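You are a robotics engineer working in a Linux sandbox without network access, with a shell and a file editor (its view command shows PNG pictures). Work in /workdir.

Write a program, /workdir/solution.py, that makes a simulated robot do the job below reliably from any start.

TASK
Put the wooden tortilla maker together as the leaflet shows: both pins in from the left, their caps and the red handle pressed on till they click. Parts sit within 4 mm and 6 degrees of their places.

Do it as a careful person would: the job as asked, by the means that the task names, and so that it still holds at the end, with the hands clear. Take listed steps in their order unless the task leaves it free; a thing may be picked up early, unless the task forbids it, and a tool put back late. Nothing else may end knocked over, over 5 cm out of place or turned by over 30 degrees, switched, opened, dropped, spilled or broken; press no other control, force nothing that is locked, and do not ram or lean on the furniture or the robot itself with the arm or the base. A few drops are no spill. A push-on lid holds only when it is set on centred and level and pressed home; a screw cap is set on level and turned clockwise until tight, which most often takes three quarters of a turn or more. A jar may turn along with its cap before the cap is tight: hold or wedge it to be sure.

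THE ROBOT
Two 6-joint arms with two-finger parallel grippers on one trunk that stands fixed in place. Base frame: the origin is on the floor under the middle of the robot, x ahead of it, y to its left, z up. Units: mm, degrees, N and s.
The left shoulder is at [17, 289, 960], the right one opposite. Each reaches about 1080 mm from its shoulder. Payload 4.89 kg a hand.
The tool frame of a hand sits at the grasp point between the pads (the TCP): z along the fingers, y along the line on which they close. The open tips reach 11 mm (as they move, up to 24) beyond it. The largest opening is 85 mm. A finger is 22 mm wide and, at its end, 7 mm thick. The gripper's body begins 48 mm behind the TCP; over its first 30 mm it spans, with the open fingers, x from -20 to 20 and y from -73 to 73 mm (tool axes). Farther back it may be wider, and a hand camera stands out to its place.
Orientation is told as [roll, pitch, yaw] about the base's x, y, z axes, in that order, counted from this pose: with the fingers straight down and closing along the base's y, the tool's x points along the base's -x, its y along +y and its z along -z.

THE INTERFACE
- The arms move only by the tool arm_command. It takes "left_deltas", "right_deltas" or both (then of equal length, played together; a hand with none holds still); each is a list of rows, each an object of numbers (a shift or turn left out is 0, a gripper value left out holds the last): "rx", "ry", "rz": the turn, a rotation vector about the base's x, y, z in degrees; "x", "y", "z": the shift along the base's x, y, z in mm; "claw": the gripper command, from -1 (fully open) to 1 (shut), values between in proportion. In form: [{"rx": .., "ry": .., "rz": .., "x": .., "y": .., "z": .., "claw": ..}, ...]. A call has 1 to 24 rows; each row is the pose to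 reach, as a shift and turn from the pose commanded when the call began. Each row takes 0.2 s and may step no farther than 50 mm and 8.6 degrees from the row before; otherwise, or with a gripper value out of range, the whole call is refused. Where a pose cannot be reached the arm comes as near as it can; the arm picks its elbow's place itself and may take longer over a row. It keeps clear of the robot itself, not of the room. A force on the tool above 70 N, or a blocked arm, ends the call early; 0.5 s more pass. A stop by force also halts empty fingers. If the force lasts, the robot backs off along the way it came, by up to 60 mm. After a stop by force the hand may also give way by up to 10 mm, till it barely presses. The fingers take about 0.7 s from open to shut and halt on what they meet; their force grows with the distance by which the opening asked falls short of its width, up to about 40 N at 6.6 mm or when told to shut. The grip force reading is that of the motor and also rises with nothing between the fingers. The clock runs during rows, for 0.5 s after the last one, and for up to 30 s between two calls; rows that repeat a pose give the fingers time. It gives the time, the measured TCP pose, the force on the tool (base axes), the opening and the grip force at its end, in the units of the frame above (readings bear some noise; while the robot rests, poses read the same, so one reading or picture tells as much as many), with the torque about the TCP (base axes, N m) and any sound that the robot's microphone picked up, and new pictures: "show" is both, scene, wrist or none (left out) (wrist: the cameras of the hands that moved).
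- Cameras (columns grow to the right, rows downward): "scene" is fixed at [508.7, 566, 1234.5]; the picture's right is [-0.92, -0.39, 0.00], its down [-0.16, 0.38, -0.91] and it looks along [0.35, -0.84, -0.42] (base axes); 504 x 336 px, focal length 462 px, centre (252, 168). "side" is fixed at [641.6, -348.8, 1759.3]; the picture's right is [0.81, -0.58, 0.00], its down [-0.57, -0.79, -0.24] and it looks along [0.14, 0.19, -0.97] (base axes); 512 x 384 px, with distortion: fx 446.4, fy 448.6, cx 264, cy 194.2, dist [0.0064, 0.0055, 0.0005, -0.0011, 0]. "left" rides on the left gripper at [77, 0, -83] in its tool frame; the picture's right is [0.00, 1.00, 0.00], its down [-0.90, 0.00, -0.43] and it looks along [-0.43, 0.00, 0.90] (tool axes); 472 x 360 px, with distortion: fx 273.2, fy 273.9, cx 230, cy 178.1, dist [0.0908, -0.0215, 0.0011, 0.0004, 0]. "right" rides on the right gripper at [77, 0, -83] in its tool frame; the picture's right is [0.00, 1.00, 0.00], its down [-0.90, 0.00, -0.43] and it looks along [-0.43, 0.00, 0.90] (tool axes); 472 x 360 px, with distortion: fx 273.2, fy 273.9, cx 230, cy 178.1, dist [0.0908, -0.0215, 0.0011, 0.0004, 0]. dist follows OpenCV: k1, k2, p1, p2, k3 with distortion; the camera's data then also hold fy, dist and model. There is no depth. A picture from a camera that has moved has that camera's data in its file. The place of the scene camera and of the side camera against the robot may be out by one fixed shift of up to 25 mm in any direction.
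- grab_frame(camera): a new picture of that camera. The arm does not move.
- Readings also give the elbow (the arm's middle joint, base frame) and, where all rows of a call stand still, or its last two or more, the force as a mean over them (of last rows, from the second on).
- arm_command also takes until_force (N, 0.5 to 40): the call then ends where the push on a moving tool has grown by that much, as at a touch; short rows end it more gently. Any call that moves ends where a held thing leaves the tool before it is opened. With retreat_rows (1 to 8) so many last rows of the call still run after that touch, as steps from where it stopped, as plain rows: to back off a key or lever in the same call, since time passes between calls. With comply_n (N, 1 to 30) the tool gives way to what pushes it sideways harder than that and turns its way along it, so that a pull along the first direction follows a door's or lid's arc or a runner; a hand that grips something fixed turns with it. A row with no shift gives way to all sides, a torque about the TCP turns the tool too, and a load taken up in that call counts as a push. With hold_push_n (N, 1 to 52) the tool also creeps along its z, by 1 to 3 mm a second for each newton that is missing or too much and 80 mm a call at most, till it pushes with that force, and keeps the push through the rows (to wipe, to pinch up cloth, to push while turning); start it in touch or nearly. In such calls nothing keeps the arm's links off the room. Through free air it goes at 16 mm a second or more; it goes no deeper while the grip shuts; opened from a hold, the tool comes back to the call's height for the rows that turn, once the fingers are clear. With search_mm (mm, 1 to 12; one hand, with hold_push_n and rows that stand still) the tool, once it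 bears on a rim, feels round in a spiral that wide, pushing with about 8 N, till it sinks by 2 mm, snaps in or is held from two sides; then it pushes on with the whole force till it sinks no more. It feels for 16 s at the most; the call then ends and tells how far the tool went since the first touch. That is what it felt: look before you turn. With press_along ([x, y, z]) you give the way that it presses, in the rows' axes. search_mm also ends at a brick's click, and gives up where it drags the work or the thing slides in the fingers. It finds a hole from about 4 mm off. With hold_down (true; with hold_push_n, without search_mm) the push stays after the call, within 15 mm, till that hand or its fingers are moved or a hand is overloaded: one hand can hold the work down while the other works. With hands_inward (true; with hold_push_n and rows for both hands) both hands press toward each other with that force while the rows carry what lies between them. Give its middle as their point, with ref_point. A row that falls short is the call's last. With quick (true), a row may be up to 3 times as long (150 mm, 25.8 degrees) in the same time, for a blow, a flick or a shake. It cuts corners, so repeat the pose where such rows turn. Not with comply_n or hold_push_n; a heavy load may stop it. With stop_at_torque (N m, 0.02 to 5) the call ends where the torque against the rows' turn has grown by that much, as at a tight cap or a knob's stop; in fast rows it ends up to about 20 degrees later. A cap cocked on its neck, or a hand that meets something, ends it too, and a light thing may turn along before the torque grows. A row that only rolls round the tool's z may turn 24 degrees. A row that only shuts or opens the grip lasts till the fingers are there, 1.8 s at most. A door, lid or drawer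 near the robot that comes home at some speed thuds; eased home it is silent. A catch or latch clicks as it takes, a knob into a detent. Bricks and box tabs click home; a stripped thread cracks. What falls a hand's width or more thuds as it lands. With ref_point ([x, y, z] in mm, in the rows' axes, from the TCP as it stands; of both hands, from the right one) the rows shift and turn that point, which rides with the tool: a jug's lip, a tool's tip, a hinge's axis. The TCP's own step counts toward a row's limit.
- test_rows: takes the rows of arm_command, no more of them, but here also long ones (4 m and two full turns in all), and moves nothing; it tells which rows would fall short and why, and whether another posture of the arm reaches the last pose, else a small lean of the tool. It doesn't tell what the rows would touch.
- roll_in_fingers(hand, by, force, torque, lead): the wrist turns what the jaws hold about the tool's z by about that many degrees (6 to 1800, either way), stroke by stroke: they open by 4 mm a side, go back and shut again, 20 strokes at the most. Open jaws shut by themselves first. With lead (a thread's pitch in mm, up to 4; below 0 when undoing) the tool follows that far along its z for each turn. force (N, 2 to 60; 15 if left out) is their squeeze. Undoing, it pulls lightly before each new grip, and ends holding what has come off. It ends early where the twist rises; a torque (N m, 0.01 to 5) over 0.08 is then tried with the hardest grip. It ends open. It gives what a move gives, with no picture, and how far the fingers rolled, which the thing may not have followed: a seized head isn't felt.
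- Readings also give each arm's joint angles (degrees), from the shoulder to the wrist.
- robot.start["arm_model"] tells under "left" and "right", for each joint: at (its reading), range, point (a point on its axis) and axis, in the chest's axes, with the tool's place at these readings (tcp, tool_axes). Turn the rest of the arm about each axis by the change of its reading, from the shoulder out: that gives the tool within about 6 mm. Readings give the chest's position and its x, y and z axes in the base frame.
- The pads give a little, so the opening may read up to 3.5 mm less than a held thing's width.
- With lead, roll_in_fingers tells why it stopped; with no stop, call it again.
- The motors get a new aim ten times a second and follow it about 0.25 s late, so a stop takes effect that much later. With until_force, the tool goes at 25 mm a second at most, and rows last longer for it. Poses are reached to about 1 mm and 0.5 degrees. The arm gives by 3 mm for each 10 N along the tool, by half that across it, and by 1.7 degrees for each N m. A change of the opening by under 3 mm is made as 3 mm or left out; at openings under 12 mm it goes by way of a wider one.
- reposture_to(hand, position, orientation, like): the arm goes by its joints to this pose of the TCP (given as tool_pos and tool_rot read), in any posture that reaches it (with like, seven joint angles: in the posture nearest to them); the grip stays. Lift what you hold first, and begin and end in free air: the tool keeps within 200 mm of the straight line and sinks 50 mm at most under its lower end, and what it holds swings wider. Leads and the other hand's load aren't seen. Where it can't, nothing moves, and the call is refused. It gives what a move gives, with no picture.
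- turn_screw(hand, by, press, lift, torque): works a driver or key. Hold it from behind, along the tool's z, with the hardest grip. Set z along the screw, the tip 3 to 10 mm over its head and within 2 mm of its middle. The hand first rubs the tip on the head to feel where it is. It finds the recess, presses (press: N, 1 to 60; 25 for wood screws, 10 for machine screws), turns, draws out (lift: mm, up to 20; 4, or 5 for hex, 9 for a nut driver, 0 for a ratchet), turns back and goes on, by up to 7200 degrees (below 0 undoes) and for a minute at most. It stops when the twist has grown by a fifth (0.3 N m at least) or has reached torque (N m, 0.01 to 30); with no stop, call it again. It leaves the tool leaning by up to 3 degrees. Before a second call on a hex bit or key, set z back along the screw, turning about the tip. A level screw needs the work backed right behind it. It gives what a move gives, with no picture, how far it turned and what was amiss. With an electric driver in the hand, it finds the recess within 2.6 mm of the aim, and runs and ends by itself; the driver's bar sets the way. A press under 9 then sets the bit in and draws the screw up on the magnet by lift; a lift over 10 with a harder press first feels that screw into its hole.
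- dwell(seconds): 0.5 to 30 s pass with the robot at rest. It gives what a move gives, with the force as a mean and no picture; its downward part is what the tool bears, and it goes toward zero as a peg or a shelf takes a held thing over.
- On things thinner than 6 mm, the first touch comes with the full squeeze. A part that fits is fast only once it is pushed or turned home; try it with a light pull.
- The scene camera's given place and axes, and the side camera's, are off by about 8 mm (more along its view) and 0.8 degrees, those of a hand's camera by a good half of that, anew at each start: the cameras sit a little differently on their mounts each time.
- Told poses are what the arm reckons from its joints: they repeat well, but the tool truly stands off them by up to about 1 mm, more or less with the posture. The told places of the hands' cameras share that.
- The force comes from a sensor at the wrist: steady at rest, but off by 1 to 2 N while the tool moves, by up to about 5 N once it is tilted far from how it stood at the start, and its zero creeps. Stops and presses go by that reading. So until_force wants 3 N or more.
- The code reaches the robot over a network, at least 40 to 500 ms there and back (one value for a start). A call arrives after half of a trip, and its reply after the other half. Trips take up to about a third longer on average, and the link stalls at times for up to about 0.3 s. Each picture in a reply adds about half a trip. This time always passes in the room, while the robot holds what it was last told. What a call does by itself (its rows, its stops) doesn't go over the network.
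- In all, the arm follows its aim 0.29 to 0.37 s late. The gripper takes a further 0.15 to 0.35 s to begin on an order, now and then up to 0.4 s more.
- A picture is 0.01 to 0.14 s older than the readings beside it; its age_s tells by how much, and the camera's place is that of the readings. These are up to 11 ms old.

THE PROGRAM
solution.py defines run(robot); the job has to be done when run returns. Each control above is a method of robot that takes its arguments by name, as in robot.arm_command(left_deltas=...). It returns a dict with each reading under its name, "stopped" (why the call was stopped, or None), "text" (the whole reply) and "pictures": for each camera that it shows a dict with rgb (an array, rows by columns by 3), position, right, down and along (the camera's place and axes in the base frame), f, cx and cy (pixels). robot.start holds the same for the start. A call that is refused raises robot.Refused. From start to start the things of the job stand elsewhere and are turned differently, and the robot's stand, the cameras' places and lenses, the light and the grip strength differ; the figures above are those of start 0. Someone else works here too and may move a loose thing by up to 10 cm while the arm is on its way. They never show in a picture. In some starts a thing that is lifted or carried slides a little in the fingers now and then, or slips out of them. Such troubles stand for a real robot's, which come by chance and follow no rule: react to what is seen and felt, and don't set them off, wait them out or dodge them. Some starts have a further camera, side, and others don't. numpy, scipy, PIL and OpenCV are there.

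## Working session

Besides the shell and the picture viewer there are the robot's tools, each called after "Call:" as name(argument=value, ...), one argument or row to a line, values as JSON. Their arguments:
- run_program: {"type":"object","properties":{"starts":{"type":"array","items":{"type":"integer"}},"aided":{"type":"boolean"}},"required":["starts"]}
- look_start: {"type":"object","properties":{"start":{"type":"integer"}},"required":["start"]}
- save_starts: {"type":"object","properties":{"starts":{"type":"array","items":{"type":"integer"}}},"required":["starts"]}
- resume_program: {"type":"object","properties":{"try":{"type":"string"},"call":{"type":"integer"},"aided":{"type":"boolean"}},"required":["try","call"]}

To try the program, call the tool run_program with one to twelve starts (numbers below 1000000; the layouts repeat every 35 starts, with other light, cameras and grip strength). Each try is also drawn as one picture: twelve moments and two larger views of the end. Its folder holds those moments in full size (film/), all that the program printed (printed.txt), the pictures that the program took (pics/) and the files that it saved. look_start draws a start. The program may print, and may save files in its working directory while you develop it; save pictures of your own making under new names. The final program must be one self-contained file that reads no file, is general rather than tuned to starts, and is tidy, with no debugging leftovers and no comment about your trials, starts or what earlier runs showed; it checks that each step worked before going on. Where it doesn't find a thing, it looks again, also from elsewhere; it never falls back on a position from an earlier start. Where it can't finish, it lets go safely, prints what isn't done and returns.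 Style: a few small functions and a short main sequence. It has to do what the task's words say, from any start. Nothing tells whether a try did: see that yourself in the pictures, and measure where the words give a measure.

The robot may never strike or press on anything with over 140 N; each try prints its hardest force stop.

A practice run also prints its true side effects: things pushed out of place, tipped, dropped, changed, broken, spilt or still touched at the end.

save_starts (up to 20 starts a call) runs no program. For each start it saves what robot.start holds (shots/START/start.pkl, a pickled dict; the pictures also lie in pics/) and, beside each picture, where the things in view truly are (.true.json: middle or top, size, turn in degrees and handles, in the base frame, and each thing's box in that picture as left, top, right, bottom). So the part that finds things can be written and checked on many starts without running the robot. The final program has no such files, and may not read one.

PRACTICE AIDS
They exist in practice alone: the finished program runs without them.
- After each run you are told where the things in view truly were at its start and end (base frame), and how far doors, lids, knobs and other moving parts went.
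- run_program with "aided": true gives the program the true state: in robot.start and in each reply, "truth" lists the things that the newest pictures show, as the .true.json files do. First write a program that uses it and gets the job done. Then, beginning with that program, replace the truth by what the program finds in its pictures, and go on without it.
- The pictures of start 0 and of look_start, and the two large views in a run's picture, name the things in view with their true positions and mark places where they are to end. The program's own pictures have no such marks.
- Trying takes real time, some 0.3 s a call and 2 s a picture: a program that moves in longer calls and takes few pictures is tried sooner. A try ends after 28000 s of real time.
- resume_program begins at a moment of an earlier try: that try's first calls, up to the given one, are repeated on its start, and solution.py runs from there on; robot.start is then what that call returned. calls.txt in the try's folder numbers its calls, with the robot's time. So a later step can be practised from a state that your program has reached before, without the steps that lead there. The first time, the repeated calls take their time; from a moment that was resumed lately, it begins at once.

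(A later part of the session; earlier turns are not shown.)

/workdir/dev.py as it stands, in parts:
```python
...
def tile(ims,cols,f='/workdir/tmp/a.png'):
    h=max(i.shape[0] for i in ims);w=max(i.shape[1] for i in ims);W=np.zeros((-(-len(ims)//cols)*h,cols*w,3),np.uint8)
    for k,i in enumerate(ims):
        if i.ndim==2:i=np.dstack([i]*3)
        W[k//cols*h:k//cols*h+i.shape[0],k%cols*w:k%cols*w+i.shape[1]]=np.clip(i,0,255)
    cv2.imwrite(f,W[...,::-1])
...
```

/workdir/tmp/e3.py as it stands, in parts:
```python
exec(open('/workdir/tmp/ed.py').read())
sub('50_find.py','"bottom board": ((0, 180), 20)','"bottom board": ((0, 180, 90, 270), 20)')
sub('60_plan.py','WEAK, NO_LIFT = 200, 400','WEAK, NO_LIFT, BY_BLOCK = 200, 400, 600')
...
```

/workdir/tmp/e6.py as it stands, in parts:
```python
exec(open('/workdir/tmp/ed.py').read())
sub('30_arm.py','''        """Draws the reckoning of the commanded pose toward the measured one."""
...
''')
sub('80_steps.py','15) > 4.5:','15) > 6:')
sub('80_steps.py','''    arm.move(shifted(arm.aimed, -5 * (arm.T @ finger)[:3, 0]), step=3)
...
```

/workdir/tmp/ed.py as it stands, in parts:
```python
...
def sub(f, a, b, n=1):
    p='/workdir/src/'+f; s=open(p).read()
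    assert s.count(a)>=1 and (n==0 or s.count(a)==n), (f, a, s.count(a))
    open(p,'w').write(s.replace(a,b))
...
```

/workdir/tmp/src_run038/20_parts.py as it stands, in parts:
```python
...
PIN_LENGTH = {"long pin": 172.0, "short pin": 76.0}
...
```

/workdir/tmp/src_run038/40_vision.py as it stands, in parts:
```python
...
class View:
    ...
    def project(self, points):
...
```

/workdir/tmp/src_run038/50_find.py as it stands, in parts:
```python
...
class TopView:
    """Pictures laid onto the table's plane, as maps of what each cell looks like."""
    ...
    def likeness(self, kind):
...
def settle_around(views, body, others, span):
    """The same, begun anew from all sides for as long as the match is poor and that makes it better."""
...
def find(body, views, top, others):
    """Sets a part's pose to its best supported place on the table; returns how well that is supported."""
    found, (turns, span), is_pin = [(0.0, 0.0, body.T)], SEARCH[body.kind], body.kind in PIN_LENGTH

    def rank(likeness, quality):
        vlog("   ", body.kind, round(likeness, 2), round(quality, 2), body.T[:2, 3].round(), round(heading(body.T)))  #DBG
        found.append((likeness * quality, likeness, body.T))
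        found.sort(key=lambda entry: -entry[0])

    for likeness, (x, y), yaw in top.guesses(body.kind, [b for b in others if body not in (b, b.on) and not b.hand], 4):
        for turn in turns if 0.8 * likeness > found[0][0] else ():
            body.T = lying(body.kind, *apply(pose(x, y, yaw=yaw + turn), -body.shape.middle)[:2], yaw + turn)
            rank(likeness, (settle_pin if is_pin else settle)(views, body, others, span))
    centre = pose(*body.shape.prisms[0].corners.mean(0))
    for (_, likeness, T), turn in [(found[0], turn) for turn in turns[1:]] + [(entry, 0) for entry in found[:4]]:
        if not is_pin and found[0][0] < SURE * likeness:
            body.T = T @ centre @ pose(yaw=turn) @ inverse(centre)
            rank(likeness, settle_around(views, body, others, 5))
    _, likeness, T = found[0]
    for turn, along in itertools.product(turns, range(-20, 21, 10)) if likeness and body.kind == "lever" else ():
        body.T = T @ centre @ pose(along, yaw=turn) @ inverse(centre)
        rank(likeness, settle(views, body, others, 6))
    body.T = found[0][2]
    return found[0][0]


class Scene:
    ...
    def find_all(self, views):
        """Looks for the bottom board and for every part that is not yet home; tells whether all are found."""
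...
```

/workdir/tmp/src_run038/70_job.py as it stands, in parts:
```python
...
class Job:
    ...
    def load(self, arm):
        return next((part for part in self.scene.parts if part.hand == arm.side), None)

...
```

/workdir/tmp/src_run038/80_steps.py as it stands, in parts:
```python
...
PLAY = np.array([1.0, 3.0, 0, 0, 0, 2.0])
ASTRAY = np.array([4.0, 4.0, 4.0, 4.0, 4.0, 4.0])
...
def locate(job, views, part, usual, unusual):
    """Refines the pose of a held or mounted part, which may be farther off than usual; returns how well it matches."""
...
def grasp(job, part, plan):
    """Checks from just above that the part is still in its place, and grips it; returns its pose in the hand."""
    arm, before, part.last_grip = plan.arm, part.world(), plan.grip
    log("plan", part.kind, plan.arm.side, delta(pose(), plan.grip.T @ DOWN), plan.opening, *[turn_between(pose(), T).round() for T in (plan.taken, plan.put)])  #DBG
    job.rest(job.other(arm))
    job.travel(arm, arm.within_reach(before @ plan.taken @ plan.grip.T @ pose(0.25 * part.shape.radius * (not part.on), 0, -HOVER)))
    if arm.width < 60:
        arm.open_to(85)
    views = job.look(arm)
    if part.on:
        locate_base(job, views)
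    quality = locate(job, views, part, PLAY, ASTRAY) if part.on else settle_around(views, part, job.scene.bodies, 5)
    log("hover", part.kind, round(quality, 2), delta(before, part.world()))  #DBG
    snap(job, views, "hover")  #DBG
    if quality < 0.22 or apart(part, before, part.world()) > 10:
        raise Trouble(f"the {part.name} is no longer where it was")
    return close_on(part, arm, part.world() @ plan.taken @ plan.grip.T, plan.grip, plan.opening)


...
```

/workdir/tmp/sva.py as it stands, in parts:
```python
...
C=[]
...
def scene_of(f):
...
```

```bash
cd /workdir && cat src/60_plan.py
```

```text
# ---------------------------------------------------------------- choosing grips and ways

DOWELS = 68
LONG_PIN_BALANCE = 68

# Ranks of cost: grips that bear little, that only serve to drag, and that drag the bottom board by what is mounted on it.
WEAK, NO_LIFT, MOUNTED = 200, 400, {"long pin": 600, "block": 1000}

# For each kind of part: the point between the pads, the jaws' turn, the width, the room under that point, a cost.
BY_HEAD = (-HEAD / 2, 0, 7), 90, HEAD, 2, NO_LIFT
GRIP_POINTS = {
    "bottom board": [((FORK_X, 0, 68), 0, 64, 16, 0), *(((FORK_X, y, 70), 90, 32, 10, 60) for y in (25, -25)),
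                     *(((HINGE_X, y, 38), 0, 48, 10, 90) for y in (55.5, -55.5)), ((-20, 0, 53), 0, DOWELS, 7.5, MOUNTED["long pin"]),
                     *(((-20, y, 58), 90, 28, 9, MOUNTED["block"] + abs(y)) for y in (0, 38, -38))],
    "top board": [((125, y, 28), 90, 16, 7.5, cost) for y, cost in ((0, 0), (20, 25), (-20, 25), (48, NO_LIFT), (-48, NO_LIFT))]
    + [((80, 0, 28), 0, DOWELS, 7.5, 15), ((-4, 0, 12), 0, 60, 8, NO_LIFT)],
    "block": [((0, y, 13), 90, 28, 9, abs(y) ** 2 / 20) for y in (0, 20, -20, 38, -38)],
    "lever": [((x, 0, 0), 0, 24, 8, abs(x + 75) / 3) for x in (-75, -100, -50, -130, -160)] + [((-5, 0, 0), 0, 24, 8, NO_LIFT), ((-204, 0, 0), 0, 14, 8, NO_LIFT)],
    "long pin": [((x, 0, 0), 0, 8, room, abs(105 - x) / 2 + 9 * (4.5 - room)) for x in (105, 85, 60, 25, 150) for room in (4.5, 2.8)] + [BY_HEAD],
    "short pin": [((x, 0, 0), 0, 8, room, x - 15 + 5 * (6 - room)) for x in (15, 20, 32) for room in (6, 3)] + [BY_HEAD],
    "cap": [((-4.5, 0, 0), 0, 18, room, 5 * (7.5 - room)) for room in (7.5, 4.5)] + [((0, 0, 0), 90, 17, 7.5, 60)],
    "handle": [((x, 0, 0), 0, 28, 11, abs(x + 10)) for x in (-10, -22, 5, 18)] + [((0, 0, 0), 90, 62, 11, 60)],
    "tipped block": [((0, y, 14), 90, 23, 9, abs(y)) for y in (20, -20, 38, -38)],
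    "tipped lever": [((x, 0, 0), 0, 24, 8, abs(x + 95) / 2) for x in (-55, -135, -165, -30)],
    "tipped cap": [((0, 0, 0), 0, 18, 7.5, 0)],
}
BEST_TILT = {"cap": 10, "handle": 20}
ROUND = ("long pin", "short pin", "cap", "handle")
HOVER = 65.0
ASTRIDE = 42
SHARED = np.array([740.0, 20.0])
BONE_RADII = np.repeat([65, 70, 80, 75, 50], 5)

Grip = collections.namedtuple("Grip", "T width cost")
Plan = collections.namedtuple("Plan", "arm grip opening taken put")


class Trouble(Exception):
    """A step did not go as planned."""


@functools.lru_cache(None)
def grips(kind):
    """The hand's poses on a part, the best first. Leaning pads take a short dowel or a thin pin with their lowest corner, which bears little."""
    found = []
    for (point, jaws, width, room, cost), flip, tilt in itertools.product(GRIP_POINTS[kind], (0, 180), range(-40, 41, 10)):
        sine = np.sin(np.radians(tilt))
        bite = (room - 11 * abs(sine)) / np.cos(np.radians(tilt))
        T = pose(12 * sine * (width == DOWELS)) @ pose(*point, 0, -tilt, jaws) @ pose(yaw=flip) @ DOWN @ pose(z=bite - fingertip(width))
        cost += abs(tilt - BEST_TILT.get(kind, 0)) ** 1.5 / 4 + flip / 6 * (kind in ROUND) + WEAK * (width == DOWELS and abs(tilt) > 20)
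        cost += abs(tilt * (point[0] - LONG_PIN_BALANCE)) / 12 * (kind == "long pin")
        found.append(Grip(T, width, cost))
    return sorted(found, key=lambda grip: grip.cost)


@functools.lru_cache(None)
def symmetries(kind):
    """The turns under which a part stays the same, the smallest first."""
    if kind in ROUND:
        return [pose(roll=roll) for roll in sorted(range(-35, 36, 7), key=abs)]
    return [pose(yaw=yaw) for yaw in range(0, 360, {"block": 180, "tipped cap": 45}.get(kind, 360))]


@functools.lru_cache(None)
def hand(width):
    tip, half = fingertip(width), width / 2
    return Shape(gripper(width).prisms + [box(-11, 11, s * half, s * (half + 7), tip - 37, tip) for s in (1, -1)], spacing=12)


def height_of(shape, T):
    return apply(T, shape.corners)[:, 2].min() - TABLE


def hand_fits(scene, T, width, margin, ignore=()):
    shape = hand(round(width))
    return height_of(shape, T) > min(margin, 0.7) and scene.gap(shape, T, ignore) > margin


def hands_apart(arm, T, width, other, U, other_width, margin):
    a, b, hand_a, hand_b = arm.bones(T), other.bones(U), hand(round(width)), hand(round(other_width))
    gaps = [norm(a[:, None] - b) - BONE_RADII[:, None] - BONE_RADII]
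    gaps += [shape.clearance(apply(inverse(V), bones[:20])) - 65 for shape, V, bones in ((hand_a, T, b), (hand_b, U, a))]
    return min(gap.min() for gap in gaps) > margin and gap_between(hand_a, T, hand_b, U) > margin


def way_to_take(scene, arm, part, T, grip):
    """The turn and the opening with which the hand gets at a part that lies at T, if any. Closing jaws may swivel a light, long part."""
    turns = [(turn, 0) for turn in symmetries(part.kind)[:7]]
    if part.name in (*PIN_LENGTH, "lever", "block") and not part.on:
        centre = pose(*apply(grip.T, (0, 0, 20)))
        turns += [(centre @ pose(yaw=yaw) @ inverse(centre), abs(yaw) * (0.42 + grip.width / 100)) for yaw in (20, -20, 40, -40)]
    for turn, wider in turns:
        tool = T @ turn @ grip.T
        if min(arm.slack(tool), arm.slack(shifted(tool, 30 * UP))) > 5 and (not wider or scene.has_room(part, T @ turn, 2)):
            for room, margin in ((22, 5), (14, 3), (8, 1.5)):
                opening = min(85, grip.width + room + wider)
                if all(hand_fits(scene, tool @ pose(z=-back), opening, margin, [part]) for back in (0, 20, HOVER)):
                    return turn, opening
    return None


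def way_to_put(scene, arm, part, stops, grip, margin=1):
    """The turn with which the hand can lead a part through the stops and let go at the last, if any."""
    for turn in symmetries(part.kind):
        tools = [T @ turn @ grip.T for T in stops]
        if all(arm.slack(tool) > 6 * margin for tool in tools) and all(hand_fits(scene, tool, min(85, grip.width + 10), 2 * margin - 1, scene.group(part)) for tool in tools):
            return turn
    return None


def holds(part, arms, limit=WEAK):
    """The grips up to a cost, but for the one with which the last attempt has failed."""
    return [(grip, arm) for grip in grips(part.kind) if grip.cost < limit and grip is not part.shunned for arm in arms]


def at_hand(scene, options, part):
    return [(grip, arm) for grip, arm in options if way_to_take(scene, arm, part, part.world(), grip)]


def plan_transfer(scene, options, part, T, stops):
    """The best of these grips and arms to bring a part that lies at T through the stops, if any."""
    best, least = None, np.inf
    for grip, arm in options:
        if grip.cost >= least:
            break
        put = way_to_put(scene, arm, part, stops, grip)
        take = None if put is None else way_to_take(scene, arm, part, T, grip)
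        if take:
            slack = min(arm.slack(T @ take[0] @ grip.T), arm.slack(stops[-1] @ put @ grip.T))
            cost = grip.cost + 1.5 * norm(turn_between(pose(), take[0])) + 10 * abs(put[1, 2]) + abs(grip.width + 22 - take[1]) + 400 / (slack + 15)
            if cost < least:
                best, least = Plan(arm, grip, take[1], take[0], put), cost
    return best


def free_spots(scene, part, near, yaws):
    """Poses in which a part can lie clear of the rest, the roomy ones and the nearest to a point first."""
    points = sorted(itertools.product(range(660, 1000, 25), range(-600, 200, 25)), key=lambda xy: norm(xy - near[:2]))
    for margin, (x, y), yaw in itertools.product((18, 9), points, yaws):
        T = lying(part.kind, *apply(pose(x, y, yaw=yaw), -part.shape.middle)[:2], yaw)
        if all(scene.has_room(part, shifted(T, rise * UP), margin) for rise in (0, 30)):
            yield T


def plan_stopover(scene, options, last_arms, part, stops):
    """How and where to lay a part down so that a second grip can bring it through the stops, if there is a way."""
    T, first = part.world(), at_hand(scene, options, part)
    second = first and [(grip, arm) for grip, arm in holds(part, last_arms) if way_to_put(scene, arm, part, stops, grip) is not None]
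    turn = wrap(heading(stops[-1]) - heading(T))
    for spot in free_spots(scene, part, SHARED, heading(T) + np.array([turn, turn / 2, turn / 2 + 180, 0])) if second else ():
        if all(any(way_to_take(scene, arm, part, shifted(spot, (8, y, 0)), grip) for grip, arm in second) for y in (8, -8)):
            plan = plan_transfer(scene, first, part, T, [shifted(spot, 30 * UP), spot])
            if plan:
                return plan, spot
    return None


def way_onto(host, stops):
    return [shifted(host.world() @ stops[0], 40 * UP)] + [host.world() @ T for T in stops]


def plan_fetch(scene, arms, last_arms, part, host, stops, limit):
    """How to take a part, with grips up to a cost, to its stops on a host, and where to lay it down between two grips; if there is a way."""
    way = way_onto(host, stops)
    plan = plan_transfer(scene, holds(part, last_arms, limit), part, part.world(), way)
    return (plan, None) if plan else plan_stopover(scene, holds(part, arms, limit), last_arms, part, way)


def meeting_pose(scene, giver, taker, part, grip, other_grip):
    """A pose of a part in the air at which both hands can hold it with these grips, if any."""
    bisector = unit(grip[:3, 2] + other_grip[:3, 2])
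    level = twist(np.r_[0, 0, 0, unit(np.cross(UP, bisector)) * np.degrees(np.arccos(-bisector[2]))]) @ pose(*-part.shape.middle)
    for y, yaw in itertools.product((0, -80), range(0, 360, 30)):
        M = pose(SHARED[0], y, TABLE + 130, yaw=yaw) @ level
        pairs = [(M @ grip @ pose(z=-a), M @ other_grip @ pose(z=-b)) for a, b in ((0, 0), (0, HOVER), (50, 0))]
        if all(min(giver.slack(A), taker.slack(B)) > 15 and hands_apart(giver, A, 40, taker, B, 60, 12) for A, B in pairs):
            if all(hand_fits(scene, T, 60, 12) for T in pairs[0]) and scene.gap(part.shape, M, [part]) > 12:
                return M
    return None


def plan_handover(scene, arms, part):
    """How one hand takes a tipped part and where the other takes it over by its other pair of faces, if they can."""
    for grip, giver in holds(part, arms):
        take, taker = way_to_take(scene, giver, part, part.T, grip), arms[giver is arms[0]]
        for second, U in itertools.product(grips(part.name)[:40], UPRIGHT[part.name]) if take else ():
            if gap_between(hand(40), grip.T, hand(60), U @ second.T) > 12:
                M = meeting_pose(scene, giver, taker, part, grip.T, U @ second.T)
                if M is not None:
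                    return Plan(giver, grip, take[1], take[0], pose()), M, U, second
    raise Trouble(f"there is no way to turn the {part.name} upright")


def plan_tipping(scene, arms, cap):
    """A leaning grip on a cap that stands on its end, and the quarter turn after which the hand leans the other way."""
    for (grip, arm), U in itertools.product(holds(cap, arms), UPRIGHT["cap"]):
        tool = lying("cap", 0, 0, 0) @ inverse(U) @ grip.T
        take = tool[2, 2] < -0.6 and height_of(hand(30), tool) > -2 and way_to_take(scene, arm, cap, cap.T, grip)
        if take:
            return Plan(arm, grip, take[1], take[0], pose()), U
    raise Trouble("there is no way to lay the cap on its side")


def plan_drag(scene, options, part, goal):
    """The best of these grips on a part and the poses through which it slides to a goal, if any. Shuffling it lengthwise eases the twist on the grip."""
    start, turn = np.r_[part.T[:2, 3], heading(part.T)], wrap(heading(goal) - heading(part.T))
    margin = min(5, scene.gap(part.shape, part.T, scene.group(part)) - 1)
    for shuffle, angle, share in itertools.product((1.2, 0.6), [turn] + [turn - 360 * np.sign(turn)] * int(abs(turn) > 90), (1, 0, 0.5)):
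        shift = np.r_[goal[:2, 3] - start[:2], 0]
        corners = start + np.array([0 * shift, share * shift, share * shift + (0, 0, angle), shift + (0, 0, angle)])
        stops = [lying(part.kind, *v) for a, b in zip(corners, corners[1:]) for v in np.linspace(a, b, int(np.ceil(norm((b - a) / (10, 10, 5)))) + 1)[1:]]
        sideways = [abs(apply(inverse(A) @ B, (HINGE_X, 0, 0))[1]) for A, B in zip(stops, stops[1:] + [goal])]
        path = [T @ pose(shuffle * way * (-1) ** i) for i, (T, way) in enumerate(zip(stops, sideways))]
        plan = path and all(scene.has_room(part, T, margin) for T in path) and plan_transfer(scene, options, part, part.T, path[::-3])
        if plan:
            return plan, [T @ plan.put for T in path]
    return None


def would_help(scene, thing, T, planner):
    """Whether a thing has room at T, and the planner then finds a way."""
    was, thing.T = thing.T, T
    helps = scene.has_room(thing, T, 10) and planner()
    thing.T = was
    return helps


def ways_to_push(scene, arm, contacts, width, reserve, ignore=()):
    """The hand's poses, in the frame of a contact, in which the fingers' sides push along that frame's x."""
    options = itertools.product((3, 15, 25, 35) + (-7, -15) * (width == ASTRIDE), range(-35, 36, 7), (0, 180))
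    for tilt, roll, flip in sorted(options, key=lambda o: 2 * abs(o[0] - 15) + abs(o[1]) + o[2]):
        tool = pose(-5.3, roll=roll) @ pose(pitch=-tilt) @ DOWN @ pose(6.5, 0, 4.5 - fingertip(width), yaw=flip)
        if all(arm.slack(T @ tool) > reserve for T in contacts) and hand_fits(scene, contacts[0] @ tool, width, 2, ignore):
            yield tool


def suits(scene, arms, part, reserve):
    """Whether the bottom board lies so that both hands can work on a pin or the handle."""
    T = scene.base.T
    if part.kind == "handle":
        works = [(T @ SEATS["lever"] @ HANDLE_END, 10, 0), (T @ BEHIND_BAR, 6, ASTRIDE)]
    else:
        seat, length = SEATS[part.kind], PIN_LENGTH[part.kind]
        works = [(T @ seat @ pose(-HEAD), length, 0), (T @ far_side_of(seat), 35, 28)]
        if scene.gap(part.shape, T @ seat @ pose(-HEAD - 8 - length), [part]) < 2:
            return False
    ways = (ways_to_push(scene, arm, [contact @ pose(-before), contact @ pose(25)], width, reserve, [part]) for arm, (contact, before, width) in zip(arms, works))
    return abs(heading(T)) < 30 and all(next(way, None) is not None for way in ways)
```

```bash
cd /workdir && cat dev.py sn.py tr.py tmp/sva.py; ls runs/038_start114 | head -60
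```

```text
import glob,pickle,sys,time,json
for _f in sorted(glob.glob('/workdir/src/[1-8]*.py')): exec(compile(open(_f).read(),_f,'exec'))
NAMES={'bottom board':'bottom board','top board':'top board','pressure block':'block','wooden lever':'lever','long pin':'long pin','short pin':'short pin','pin cap':'cap','lever handle':'handle'}
def true_bodies(things):
    out=[]
    for t in things:
        k=NAMES.get(t['name'])
        if not k: continue
        x,y,z=t['centre'];w=t['yaw']
        if k=='bottom board':T=pose(x,y,740,yaw=w+90)
        elif k=='top board':T=pose(x,y,740,yaw=w+90)@pose(-82.5)
        elif k=='block':T=pose(x,y,740,yaw=w+90)
        elif k=='lever':T=pose(x,y,752,yaw=w+90)@pose(100)
        elif k=='long pin':T=pose(x,y,746.7,0,1.7,w+180)@pose(-79)
        elif k=='short pin':T=pose(x,y,747,0,3.8,w+180)@pose(-31)
        else:T=pose(x,y,z,yaw=w-90)
        out.append(Body(k,T))
    return out
def load_survey(d):
    M={'left':np.zeros(6),'right':np.zeros(6)};V=[]
    for s,p,r,t in pickle.load(open(d+'/survey.pkl','rb')):
        V.append(View(p,s,M[s],{a:pose(*r[a+'_tool_pos'],*r[a+'_tool_rot'])@DOWN for a in M},{a:r[a+'_gripper_width'] for a in M}))
    n=int(d.split('start')[1])
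    return V,true_bodies(json.load(open(f'/workdir/shots/{n%35}/pics/000_scene.true.json'))['things'])
def overlay(v,bodies,sc=2,others=None):
    o=cv2.resize(v.picture['rgb'],None,fx=sc,fy=sc,interpolation=cv2.INTER_CUBIC)
    for b in bodies:
        e=Edges(v,b,bodies if others is None else others)
        for p in v.project(apply(v.place_of(b),b.shape.points[e.index])):
            cv2.circle(o,tuple(np.round((p+.5)*sc-.5).astype(int)),int(sc>2),(0,255,255),-1)
    return o
def tile(ims,cols,f='/workdir/tmp/a.png'):
    h=max(i.shape[0] for i in ims);w=max(i.shape[1] for i in ims);W=np.zeros((-(-len(ims)//cols)*h,cols*w,3),np.uint8)
    for k,i in enumerate(ims):
        if i.ndim==2:i=np.dstack([i]*3)
        W[k//cols*h:k//cols*h+i.shape[0],k%cols*w:k%cols*w+i.shape[1]]=np.clip(i,0,255)
    cv2.imwrite(f,W[...,::-1])
def log(*a):
    if VERB: print(*a)
VERB=False
def err(b,B):
    t=min((t for t in B if t.kind==b.kind),key=lambda t:norm(t.T[:3,3]-b.T[:3,3]))
    d=apply(b.T,b.shape.middle)-apply(t.T,t.shape.middle);a=wrap(heading(b.T)-heading(t.T))
    if b.kind in('block','cap','handle'):a=wrap(2*a)/2
    return f'{d[0]:.1f},{d[1]:.1f},{a:.0f}'
vlog=log
def truth_error(p):return ''
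def survey(n):
    V,B=load_survey(f'/workdir/runs/007_start{n}')
    st=pickle.load(open(f'/workdir/shots/{n}/start.pkl','rb'))
    for v in V:
        s=v.side;C=inverse(pose(*st[s+'_tool_pos'],*st[s+'_tool_rot'])@DOWN)@View(st['pictures'][s],s,0,{},{}).told;v.tools[s]=v.told@inverse(C)
    return V,B
np.set_printoptions(precision=2, suppress=True, linewidth=200)
def delta(A, B): M = inverse(A) @ B; return "(" + " ".join(f"{v:.1f}" for v in M[:3, 3]) + " | " + " ".join(f"{v:.1f}" for v in turn_between(np.eye(4), M)) + ")"
def load_snap(f):
    vs,ps,tr=pickle.load(open(f,'rb'));V=[]
    for p,s,m,t,w,e in vs:
        v=View(p,s,m,t,w);v.error=e;V.append(v)
    P=[Body(k,T,h) for k,T,h,on in ps]
    for b,p in zip(P,ps): b.on=P[0] if p[3] else None
    return V,[p for p in P if p.T is not None],tr
def pic_views(run,names,mounts=None):
    st=pickle.load(open('/workdir/shots/0/start.pkl','rb'));V=[]
    M=mounts or {'left':np.zeros(6),'right':np.zeros(6)}
    for n in names:
        p=json.load(open(f'/workdir/runs/{run}/pics/{n}.json'));p['rgb']=cv2.imread(f'/workdir/runs/{run}/pics/{n}.png')[...,::-1];s=n.split('_')[1]
        C=inverse(pose(*st[s+'_tool_pos'],*st[s+'_tool_rot'])@DOWN)@View(st['pictures'][s],s,0,{},{}).told
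        v=View(p,s,M[s],dict(REST),{a:85 for a in M});v.tools[s]=v.told@inverse(C);V.append(v)
    return V
def surveys(run):
    import os,re
    N=sorted((f[:-5] for f in os.listdir(f'/workdir/runs/{run}/pics') if f.endswith('.json') and not f.startswith('000') and 'true' not in f),key=lambda n:int(n.split('_')[0]))
    return [N[m.start():m.end()] for m in re.finditer('rrrrrlll',''.join(n.split('_')[1][0] for n in N))]
# sn.py scale cols files... : overlays of snapshots -> tmp/a.png   (scale<0: no overlay)
exec(open('/workdir/dev.py').read())
sc=float(sys.argv[1]);ims=[]
for f in sys.argv[3:]:
    V,P,_=load_snap(f)
    ims+=[overlay(v,P if sc>0 else [],abs(sc)) for v in V]
tile(ims,int(sys.argv[2]))
# tr.py snaps... : estimate vs truth
exec(open('/workdir/dev.py').read())
for f in sys.argv[1:]:
    V,P,tr=load_snap(f);out=[]
    for b in P:
        if not (b.hand or b is P[0] or (b.on and b.kind.replace(' ','') in f)): continue
        T=b.world(V[0].tools);c=apply(T,b.shape.bounds.corners.mean(0))
        ts=[t for t in tr or [] if NAMES.get(t['name'])==b.kind]
        if ts:
            t=min(ts,key=lambda t:norm(c-t['centre']));out.append(f"{b.kind}{'*' if b.hand else ''} true {t['centre']} yaw {t['yaw']} tilt {t['tilt']} err {(c-t['centre']).round(1)} h {heading(T):.1f}")
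    print(f.split('/')[-1][:-4],' | '.join(out))
# all saved surveys again: winner vs best rival elsewhere
exec(open('/workdir/dev.py').read())
import os
C=[]
def vlog(*a): C.append((a[1],a[2]*a[3],a[4]))
def scene_of(f):
    vs,ps,tr=pickle.load(open(f,'rb'));V,_,_=load_snap(f);sc=Scene()
    for p,(k,T,h,on) in zip(sc.parts,ps): p.becomes(k,T);p.on=sc.base if on else None;p.home=on==2
    for k,T,pr in pickle.load(open(sorted(glob.glob(os.path.dirname(f)+'/cp_[1-9].pkl'))[0],'rb'))[2]:
        prisms=[Prism.__new__(Prism) for _ in pr]
        for p,v in zip(prisms,pr): vars(p).update(v)
        sc.fixtures.append(Body(k,T,shape=Shape(prisms,spacing=15)))
    sc.edge=sc.fixtures[0].T[0,3]
    return sc,V
if __name__=='__main__':
  for f in sorted(glob.glob(f'runs/{sys.argv[2]}_start*/s*_survey.pkl'))[int(sys.argv[1])::2]:
    sc,V=scene_of(f);old=[p.T for p in sc.parts];C.clear();t0=time.time();sc.find_all(V);out=[]
    for p,T in zip(sc.parts,old):
        if p.home: continue
        if p.T is None: out.append(p.name+' MISSING');continue
        same=[q for q in sc.parts if q.name==p.name and q.T is not None and not q.on]
        if T is not None and not p.on and min(norm(q.T[:2,3]-T[:2,3]) for q in same)>5: out.append(f'{p.name} CHANGED {T[:2,3].round()}->{p.T[:2,3].round()}')
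        best=max([m for k,m,xy in C if k==p.name and norm(xy-p.T[:2,3])<8],default=0)
        riv=max([(m,tuple(xy)) for k,m,xy in C if k==p.name and all(norm(xy-q.T[:2,3])>1.9*p.shape.radius+10 for q in same)],default=(0,0))
        if riv[0]>0.55*best or best<0.3: out.append(f'{p.name} {best:.2f} vs {riv[0]:.2f}{np.array(riv[1])}')
    if out: print(f[5:-11],f'{time.time()-t0:.0f}s','; '.join(out),flush=True)
calls.txt
cp_0.pkl
cp_1.pkl
cp_2.pkl
cp_3.pkl
cp_4.pkl
cp_5.pkl
cp_6.pkl
cp_7.pkl
cp_8.pkl
cp_9.pkl
cp_t181.pkl
cp_t203.pkl
cp_t237.pkl
film
film.png
log.txt
pics
printed.txt
s001_survey.pkl
s002_hover.pkl
s003_topboard.pkl
s004_topboard.pkl
s005_topboard.pkl
s006_hover.pkl
s007_hover.pkl
s008_longpin.pkl
s009_longpin.pkl
s010_longpin.pkl
s011_longpin.pkl
s012_mouth.pkl
s013_hover.pkl
s014_cap.pkl
s015_cap.pkl
s016_hover.pkl
s017_topboard.pkl
s018_block.pkl
s019_topboard.pkl
s020_block.pkl
s021_block.pkl
s022_hover.pkl
s023_hover.pkl
s024_lever.pkl
s025_lever.pkl
s026_lever.pkl
s027_hover.pkl
s028_survey.pkl
s029_hover.pkl
s030_survey.pkl
s031_hover.pkl
s032_hover.pkl
s033_survey.pkl
s034_hover.pkl
s035_shortpin.pkl
s036_shortpin.pkl
s037_mouth.pkl
s038_hover.pkl
s039_cap.pkl
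s040_cap.pkl
s041_mouth.pkl
```

```bash
cd /workdir && R=runs/038_start114 && python3 sn.py 1.3 2 $R/s027_hover.pkl $R/s029_hover.pkl $R/s032_hover.pkl $R/s034_hover.pkl && python3 - <<'E'
import pickle
for n in ('s001_survey','s027_hover','s028_survey','s030_survey','s031_hover','s032_hover','s033_survey','s034_hover'):
    vs,ps,tr=pickle.load(open(f'/workdir/runs/038_start114/{n}.pkl','rb'))
    print(n,ps[-1][1][:3,3].round(1),[(t['name'],t['centre'],t['yaw']) for t in tr if t['name'] in('short pin',) or 'tape' in t['name']])
E
```

```text
s001_survey [772.4 231.2 748.8] [('short pin', [903.0, -528.0, 747.0], 86.0), ('red tape gun', [816.0, 114.0, 769.0], 10.0)]
s027_hover [773.  231.1 748.8] [('short pin', [903.0, -528.0, 747.0], 86.0), ('red tape gun', [816.0, 114.0, 769.0], 10.0)]
s028_survey [771.6 230.9 748.8] [('short pin', [903.0, -528.0, 747.0], 86.0), ('red tape gun', [816.0, 114.0, 769.0], 10.0)]
s030_survey [ 905.  -497.2  748.8] [('short pin', [903.0, -528.0, 747.0], 86.0), ('red tape gun', [816.0, 114.0, 769.0], 10.0)]
s031_hover [ 905.7 -496.2  748.8] [('short pin', [903.0, -528.0, 747.0], 86.0)]
s032_hover [733.8  57.7 748.8] [('short pin', [735.0, -2.0, 747.0], 91.0), ('red tape gun', [816.0, 114.0, 769.0], 10.0)]
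s033_survey [735.6  30.8 748.8] [('short pin', [735.0, -2.0, 747.0], 91.0), ('red tape gun', [816.0, 114.0, 769.0], 10.0)]
s034_hover [735.7  30.2 748.8] [('short pin', [735.0, -2.0, 747.0], 91.0), ('red tape gun', [816.0, 114.0, 769.0], 10.0)]
```

View /workdir/tmp/a.png

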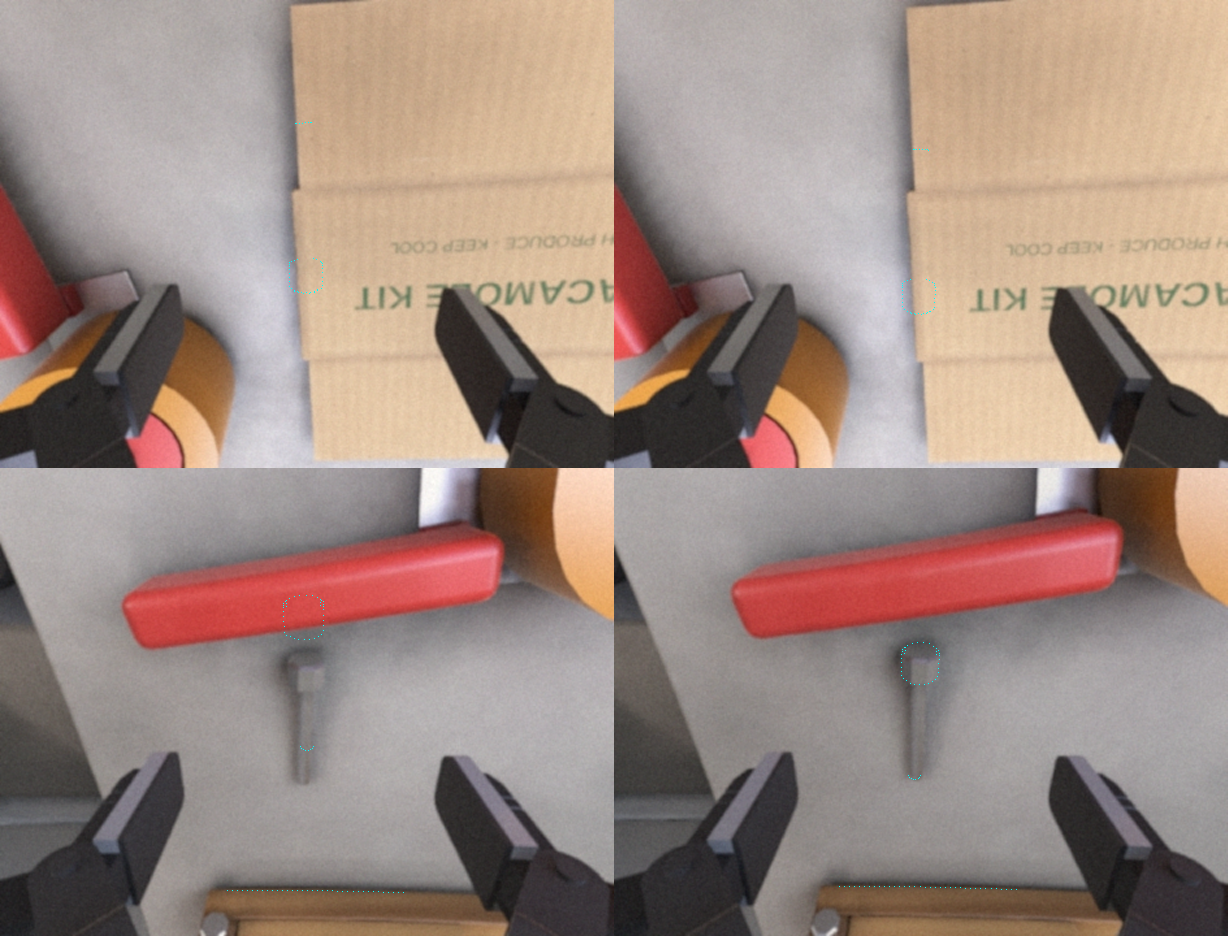

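```bash
cd /workdir && cat > tmp/s114.py <<'E'
import sys
exec(open('/workdir/tmp/sva.py').read().split("if __name__")[0])
ims=[]
for f in sys.argv[1:]:
    sc,V=scene_of(f);C.clear()
    L=[]
    def vlog(*a): L.append(a[1:])
    sc.find_all(V)
    print(f,[l for l in L if 'pin' in l[0]])
    top=TopView(V,*sc.AREA,[b for b in sc.bodies if b.kind not in PIN_LENGTH])
    ims.append(cv2.resize(np.float32(top.likeness('short pin')*255*top.seen)[::-1,::-1],None,fx=1.5,fy=1.5))
    for v in V[2:5]:
        u=v.project(np.array([[903,-528,747.]]))[0].astype(int)
        p=np.pad(v.picture['rgb'],((100,100),(100,100),(0,0)))
        u=np.clip(u,0,[471,359])
        ims.append(cv2.resize(p[u[1]+40:u[1]+160,u[0]+10:u[0]+190],None,fx=3,fy=3,interpolation=cv2.INTER_CUBIC))
tile(ims,2)
E
python3 tmp/s114.py runs/038_start114/s001_survey.pkl
```

```text
runs/038_start114/s001_survey.pkl [('long pin', np.float32(0.67), 0.8, array([ 766., -242.]), -90), ('short pin', np.float32(0.66), 0.38, array([665., 235.]), -1), ('short pin', np.float32(0.65), 0.38, array([847., 225.]), 11), ('short pin', np.float32(0.58), 0.48, array([772., 231.]), 176), ('short pin', np.float32(0.56), 0.32, array([842., 230.]), 175)]
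```

View /workdir/tmp/a.png

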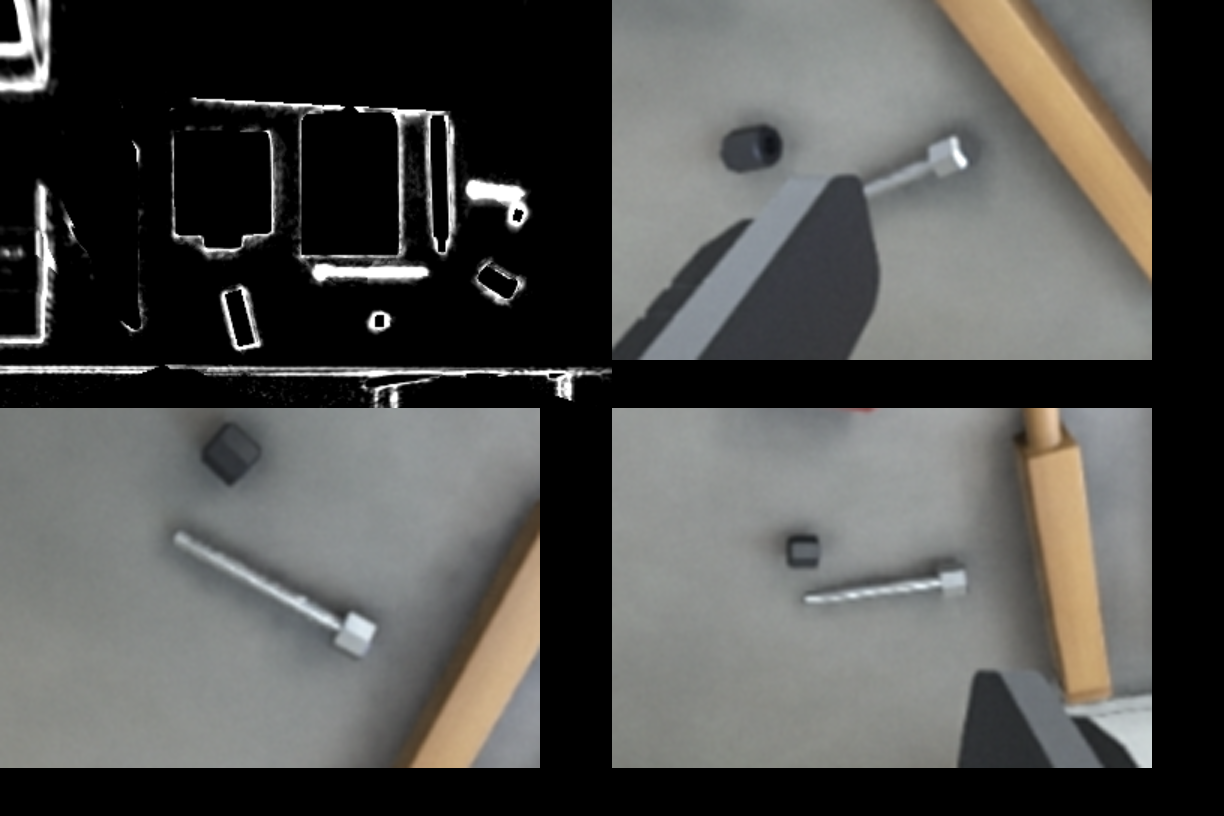

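```bash
cd /workdir && python3 - <<'E'
exec(open('tmp/ed.py').read())
sub('50_find.py','and not b.hand], 4):','and not b.hand], 12):',1)
sub('80_steps.py','''    quality = locate(job, views, part, PLAY, ASTRAY) if part.on else settle_around(views, part, job.scene.bodies, 5)
''','''        quality = locate(job, views, part, PLAY, ASTRAY)
    else:
        quality = (settle_around if job.tries < 3 else settle)(views, part, job.scene.bodies, 5)
''',1)
E
python3 tmp/s114.py runs/038_start114/s001_survey.pkl runs/038_start114/s028_survey.pkl | sed 's/np.float32//g; s/array//g'
for s in 123 117 118 119 121; do echo == $s; grep -B7 -A1 TROUBLE runs/038_start$s/log.txt | grep -v CHECKPOINT | cut -c1-230; done
```

```text
runs/038_start114/s001_survey.pkl [('long pin', (0.67), 0.8, ([ 766., -242.]), -90), ('short pin', (0.66), 0.38, ([665., 235.]), -1), ('short pin', (0.65), 0.38, ([847., 225.]), 11), ('short pin', (0.58), 0.48, ([772., 231.]), 176), ('short pin', (0.56), 0.32, ([842., 230.]), 175), ('short pin', (0.54), 0.71, ([ 905., -497.]), -93), ('short pin', (0.49), 0.16, ([1151.,  245.]), -168)]
runs/038_start114/s028_survey.pkl [('short pin', (0.61), 0.38, ([666., 234.]), -1), ('short pin', (0.6), 0.6, ([772., 231.]), 176), ('short pin', (0.6), 0.58, ([900., 231.]), 180), ('short pin', (0.59), 0.51, ([783., 232.]), 177), ('short pin', (0.58), 0.5, ([815., 228.]), 4), ('short pin', (0.55), 0.67, ([ 906., -498.]), -94)]
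== 123
[175] vantage right 70.0 40 70 -90
[182]   base (-0.4 -0.2 0.0 | 0.0 0.0 -0.0) [0.56 0.81]
[182]   locate long pin 0.59 (-0.2 -0.0 0.0 | 0.0 0.1 0.1) 0.53 (-1.3 -0.0 -0.7 | -0.2 0.4 0.2) 0.56 (-1.9 -0.0 -0.1 | 0.0 -0.5 0.0)
[182] aim (-0.4 5.8 39.8 | 0.1 0.2 -0.3)
[186] lead (-0.4 -0.3 -0.3 | -0.0 0.0 0.1) [ 0.1 -0.7 -0.7] 7.9
[187]   base (-0.1 1.7 0.0 | 0.0 0.0 0.1) [0.66 0.82]
[187]   locate long pin 0.00 (-0.0 -0.0 0.0 | 0.0 0.0 0.0) -0.08 (-0.0 -0.0 0.0 | 0.0 0.0 0.0) -0.05 (-0.0 -0.0 0.0 | 0.0 0.0 0.0)
[187] TROUBLE the long pin has slipped in the fingers 62
== 117
[293]   back left (0.5 -0.1 -0.5 | 0.0 -0.1 0.1) [0.8 0.4 0.3]
[296]   back right (0.3 0.4 0.2 | -0.0 0.0 0.0) [-0.6  0.7  0.2]
[298] plan block right (0.0 0.0 27.5 | 0.0 0.0 90.0) 50 [0. 0. 0.] [0. 0. 0.]
[313] hover block 0.77 (-0.5 -0.2 0.0 | 0.0 0.0 0.2)
[320] gripped 28.1 [ 0.49  0.31 -0.02] 29.4 (-0.1 0.1 -0.0 | -0.1 -0.0 0.0)
[324]   ! right ['heard: thud', 'stopped in row 16 (right hand): the held thing left the tool; the commanded pose is now the measured one']
[324] TROUBLE the right arm was stopped on its way 128
--
[445] dragged (1.6 -2.9 -0.8 | 0.0 -0.4 0.7) [ 4.8 -0.1  0.1] 63.8
[450] slid 0.68 (-0.5 -0.6 0.8 | 0.0 0.4 0.1)
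[450] plan lever right (-75.0 0.0 15.7 | 0.0 0.0 0.0) 46 [0. 0. 0.] [0. 0. 0.]
[454] hover lever 0.82 (0.2 0.3 0.0 | 0.0 0.0 -0.1)
[462] gripped 23.9 [-0.3  -0.24 -0.13] 28.6 (0.0 0.1 -0.2 | 0.0 0.0 0.1)
[464]   ! right ['heard: thud', 'stopped in row 6 (right hand): the held thing left the tool; the commanded pose is now the measured one']
[464] TROUBLE the right arm was stopped on its way 185
== 118
[270]   back left (-0.1 -0.2 -0.0 | -0.0 0.0 -0.1) [-0.9 -0.9  0.3]
[273]   back right (0.6 0.5 0.1 | 0.0 -0.1 -0.0) [-0.1 -0.1 -0.7]
[274] plan block right (0.0 0.0 27.5 | 0.0 0.0 90.0) 50 [0. 0. 0.] [0. 0. 0.]
[288] hover block 0.77 (0.3 0.1 0.0 | 0.0 0.0 -0.0)
[295] gripped 28.0 [ 0.25  0.04 -0.11] 40.8 (-0.5 -0.4 -0.2 | 0.1 -0.3 0.0)
[297]   ! right ['heard: thud', 'stopped in row 7 (right hand): the held thing left the tool; the commanded pose is now the measured one']
[297] TROUBLE the right arm was stopped on its way 123
== 119
[40] found short pin 0.43 (array([1038., -436.]), -91)
[40] plan top board right (125.0 -35.1 45.9 | 31.3 31.3 -86.0) 38 [0. 0. 0.] [0. 0. 0.]
[77] hover top board 0.7 (-1.1 0.3 0.0 | 0.0 0.0 -0.1)
[85] gripped 18.2 [ 2.92 -2.75 -0.67] 25.5 (-0.1 -0.2 -0.3 | 0.0 0.2 -0.0)
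[88] vantage left 0.0 30 0 0
[95]   base (-4.3 -3.0 0.0 | 0.0 0.0 -2.0) [0.04 0.09]
[95] TROUBLE the bottom board is no longer where it was 28
--
[135] gripped 18.2 [ 3.3  -2.84 -0.7 ] 25.6 (-0.4 0.1 0.3 | -0.1 -0.4 -0.2)
[150]   ! right ['stopped in row 12 (right hand): UF']
[150] lead (-0.8 -0.5 2.6 | 0.1 0.2 0.0) [-2.9  1.6 -0.1] 18.2
[154] plan top board right (125.0 3.2 46.0 | -7.9 -7.9 -89.8) 38 [0. 0. 0.] [0. 0. 0.]
[159] hover top board 0.7 (-0.6 0.9 0.0 | 0.0 0.0 -0.3)
[167] gripped 18.2 [ 0.58 -0.59 -0.28] 25.5 (0.2 0.3 -0.0 | 0.2 -0.1 0.0)
[174]   base (1.5 -4.1 0.0 | 0.0 0.0 1.3) [0.07]
[174] TROUBLE the bottom board is no longer where it was 59
--
[466]   back left (0.6 0.2 -0.5 | 0.0 0.0 0.0) [-0.8  0.5 -0.3]
[470]   back right (0.0 -0.1 0.1 | -0.0 -0.1 0.2) [ 1.5 -0.8 -0.9]
[472] plan block right (0.0 2.8 29.0 | -7.9 7.9 89.8) 50 [0. 0. 0.] [  0.   0. 180.]
[483] hover block 0.85 (0.7 0.9 0.0 | 0.0 0.0 0.0)
[491] gripped 28.1 [-0.77  0.11  0.56] 26.1 (-0.5 0.0 0.4 | -0.3 0.1 -0.1)
[493]   ! right ['stopped in row 6 (right hand): the held thing left the tool; the commanded pose is now the measured one']
[493] TROUBLE the right arm was stopped on its way 183
== 121
[88] dragged (0.7 -0.1 -0.6 | -0.1 0.0 -0.1) [0.4 0.3 1.2] 68.1
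[93] slid 0.64 (0.4 -0.8 0.6 | 0.1 -0.0 0.3)
[93] plan top board right (79.7 0.0 40.1 | 0.0 -20.0 0.0) 85 [0. 0. 0.] [0. 0. 0.]
[95] hover top board 0.72 (-0.0 0.2 0.0 | 0.0 0.0 0.0)
[103] gripped 68.1 [-0.2   0.63  1.44] 41.0 (-0.5 0.1 -0.3 | 0.0 -0.1 0.1)
[108] vantage left -52.5 40 35 90
[115]   base (0.4 -3.6 0.0 | 0.0 0.0 -0.1) [0.02 0.23]
[115] TROUBLE the bottom board is no longer where it was 38
```

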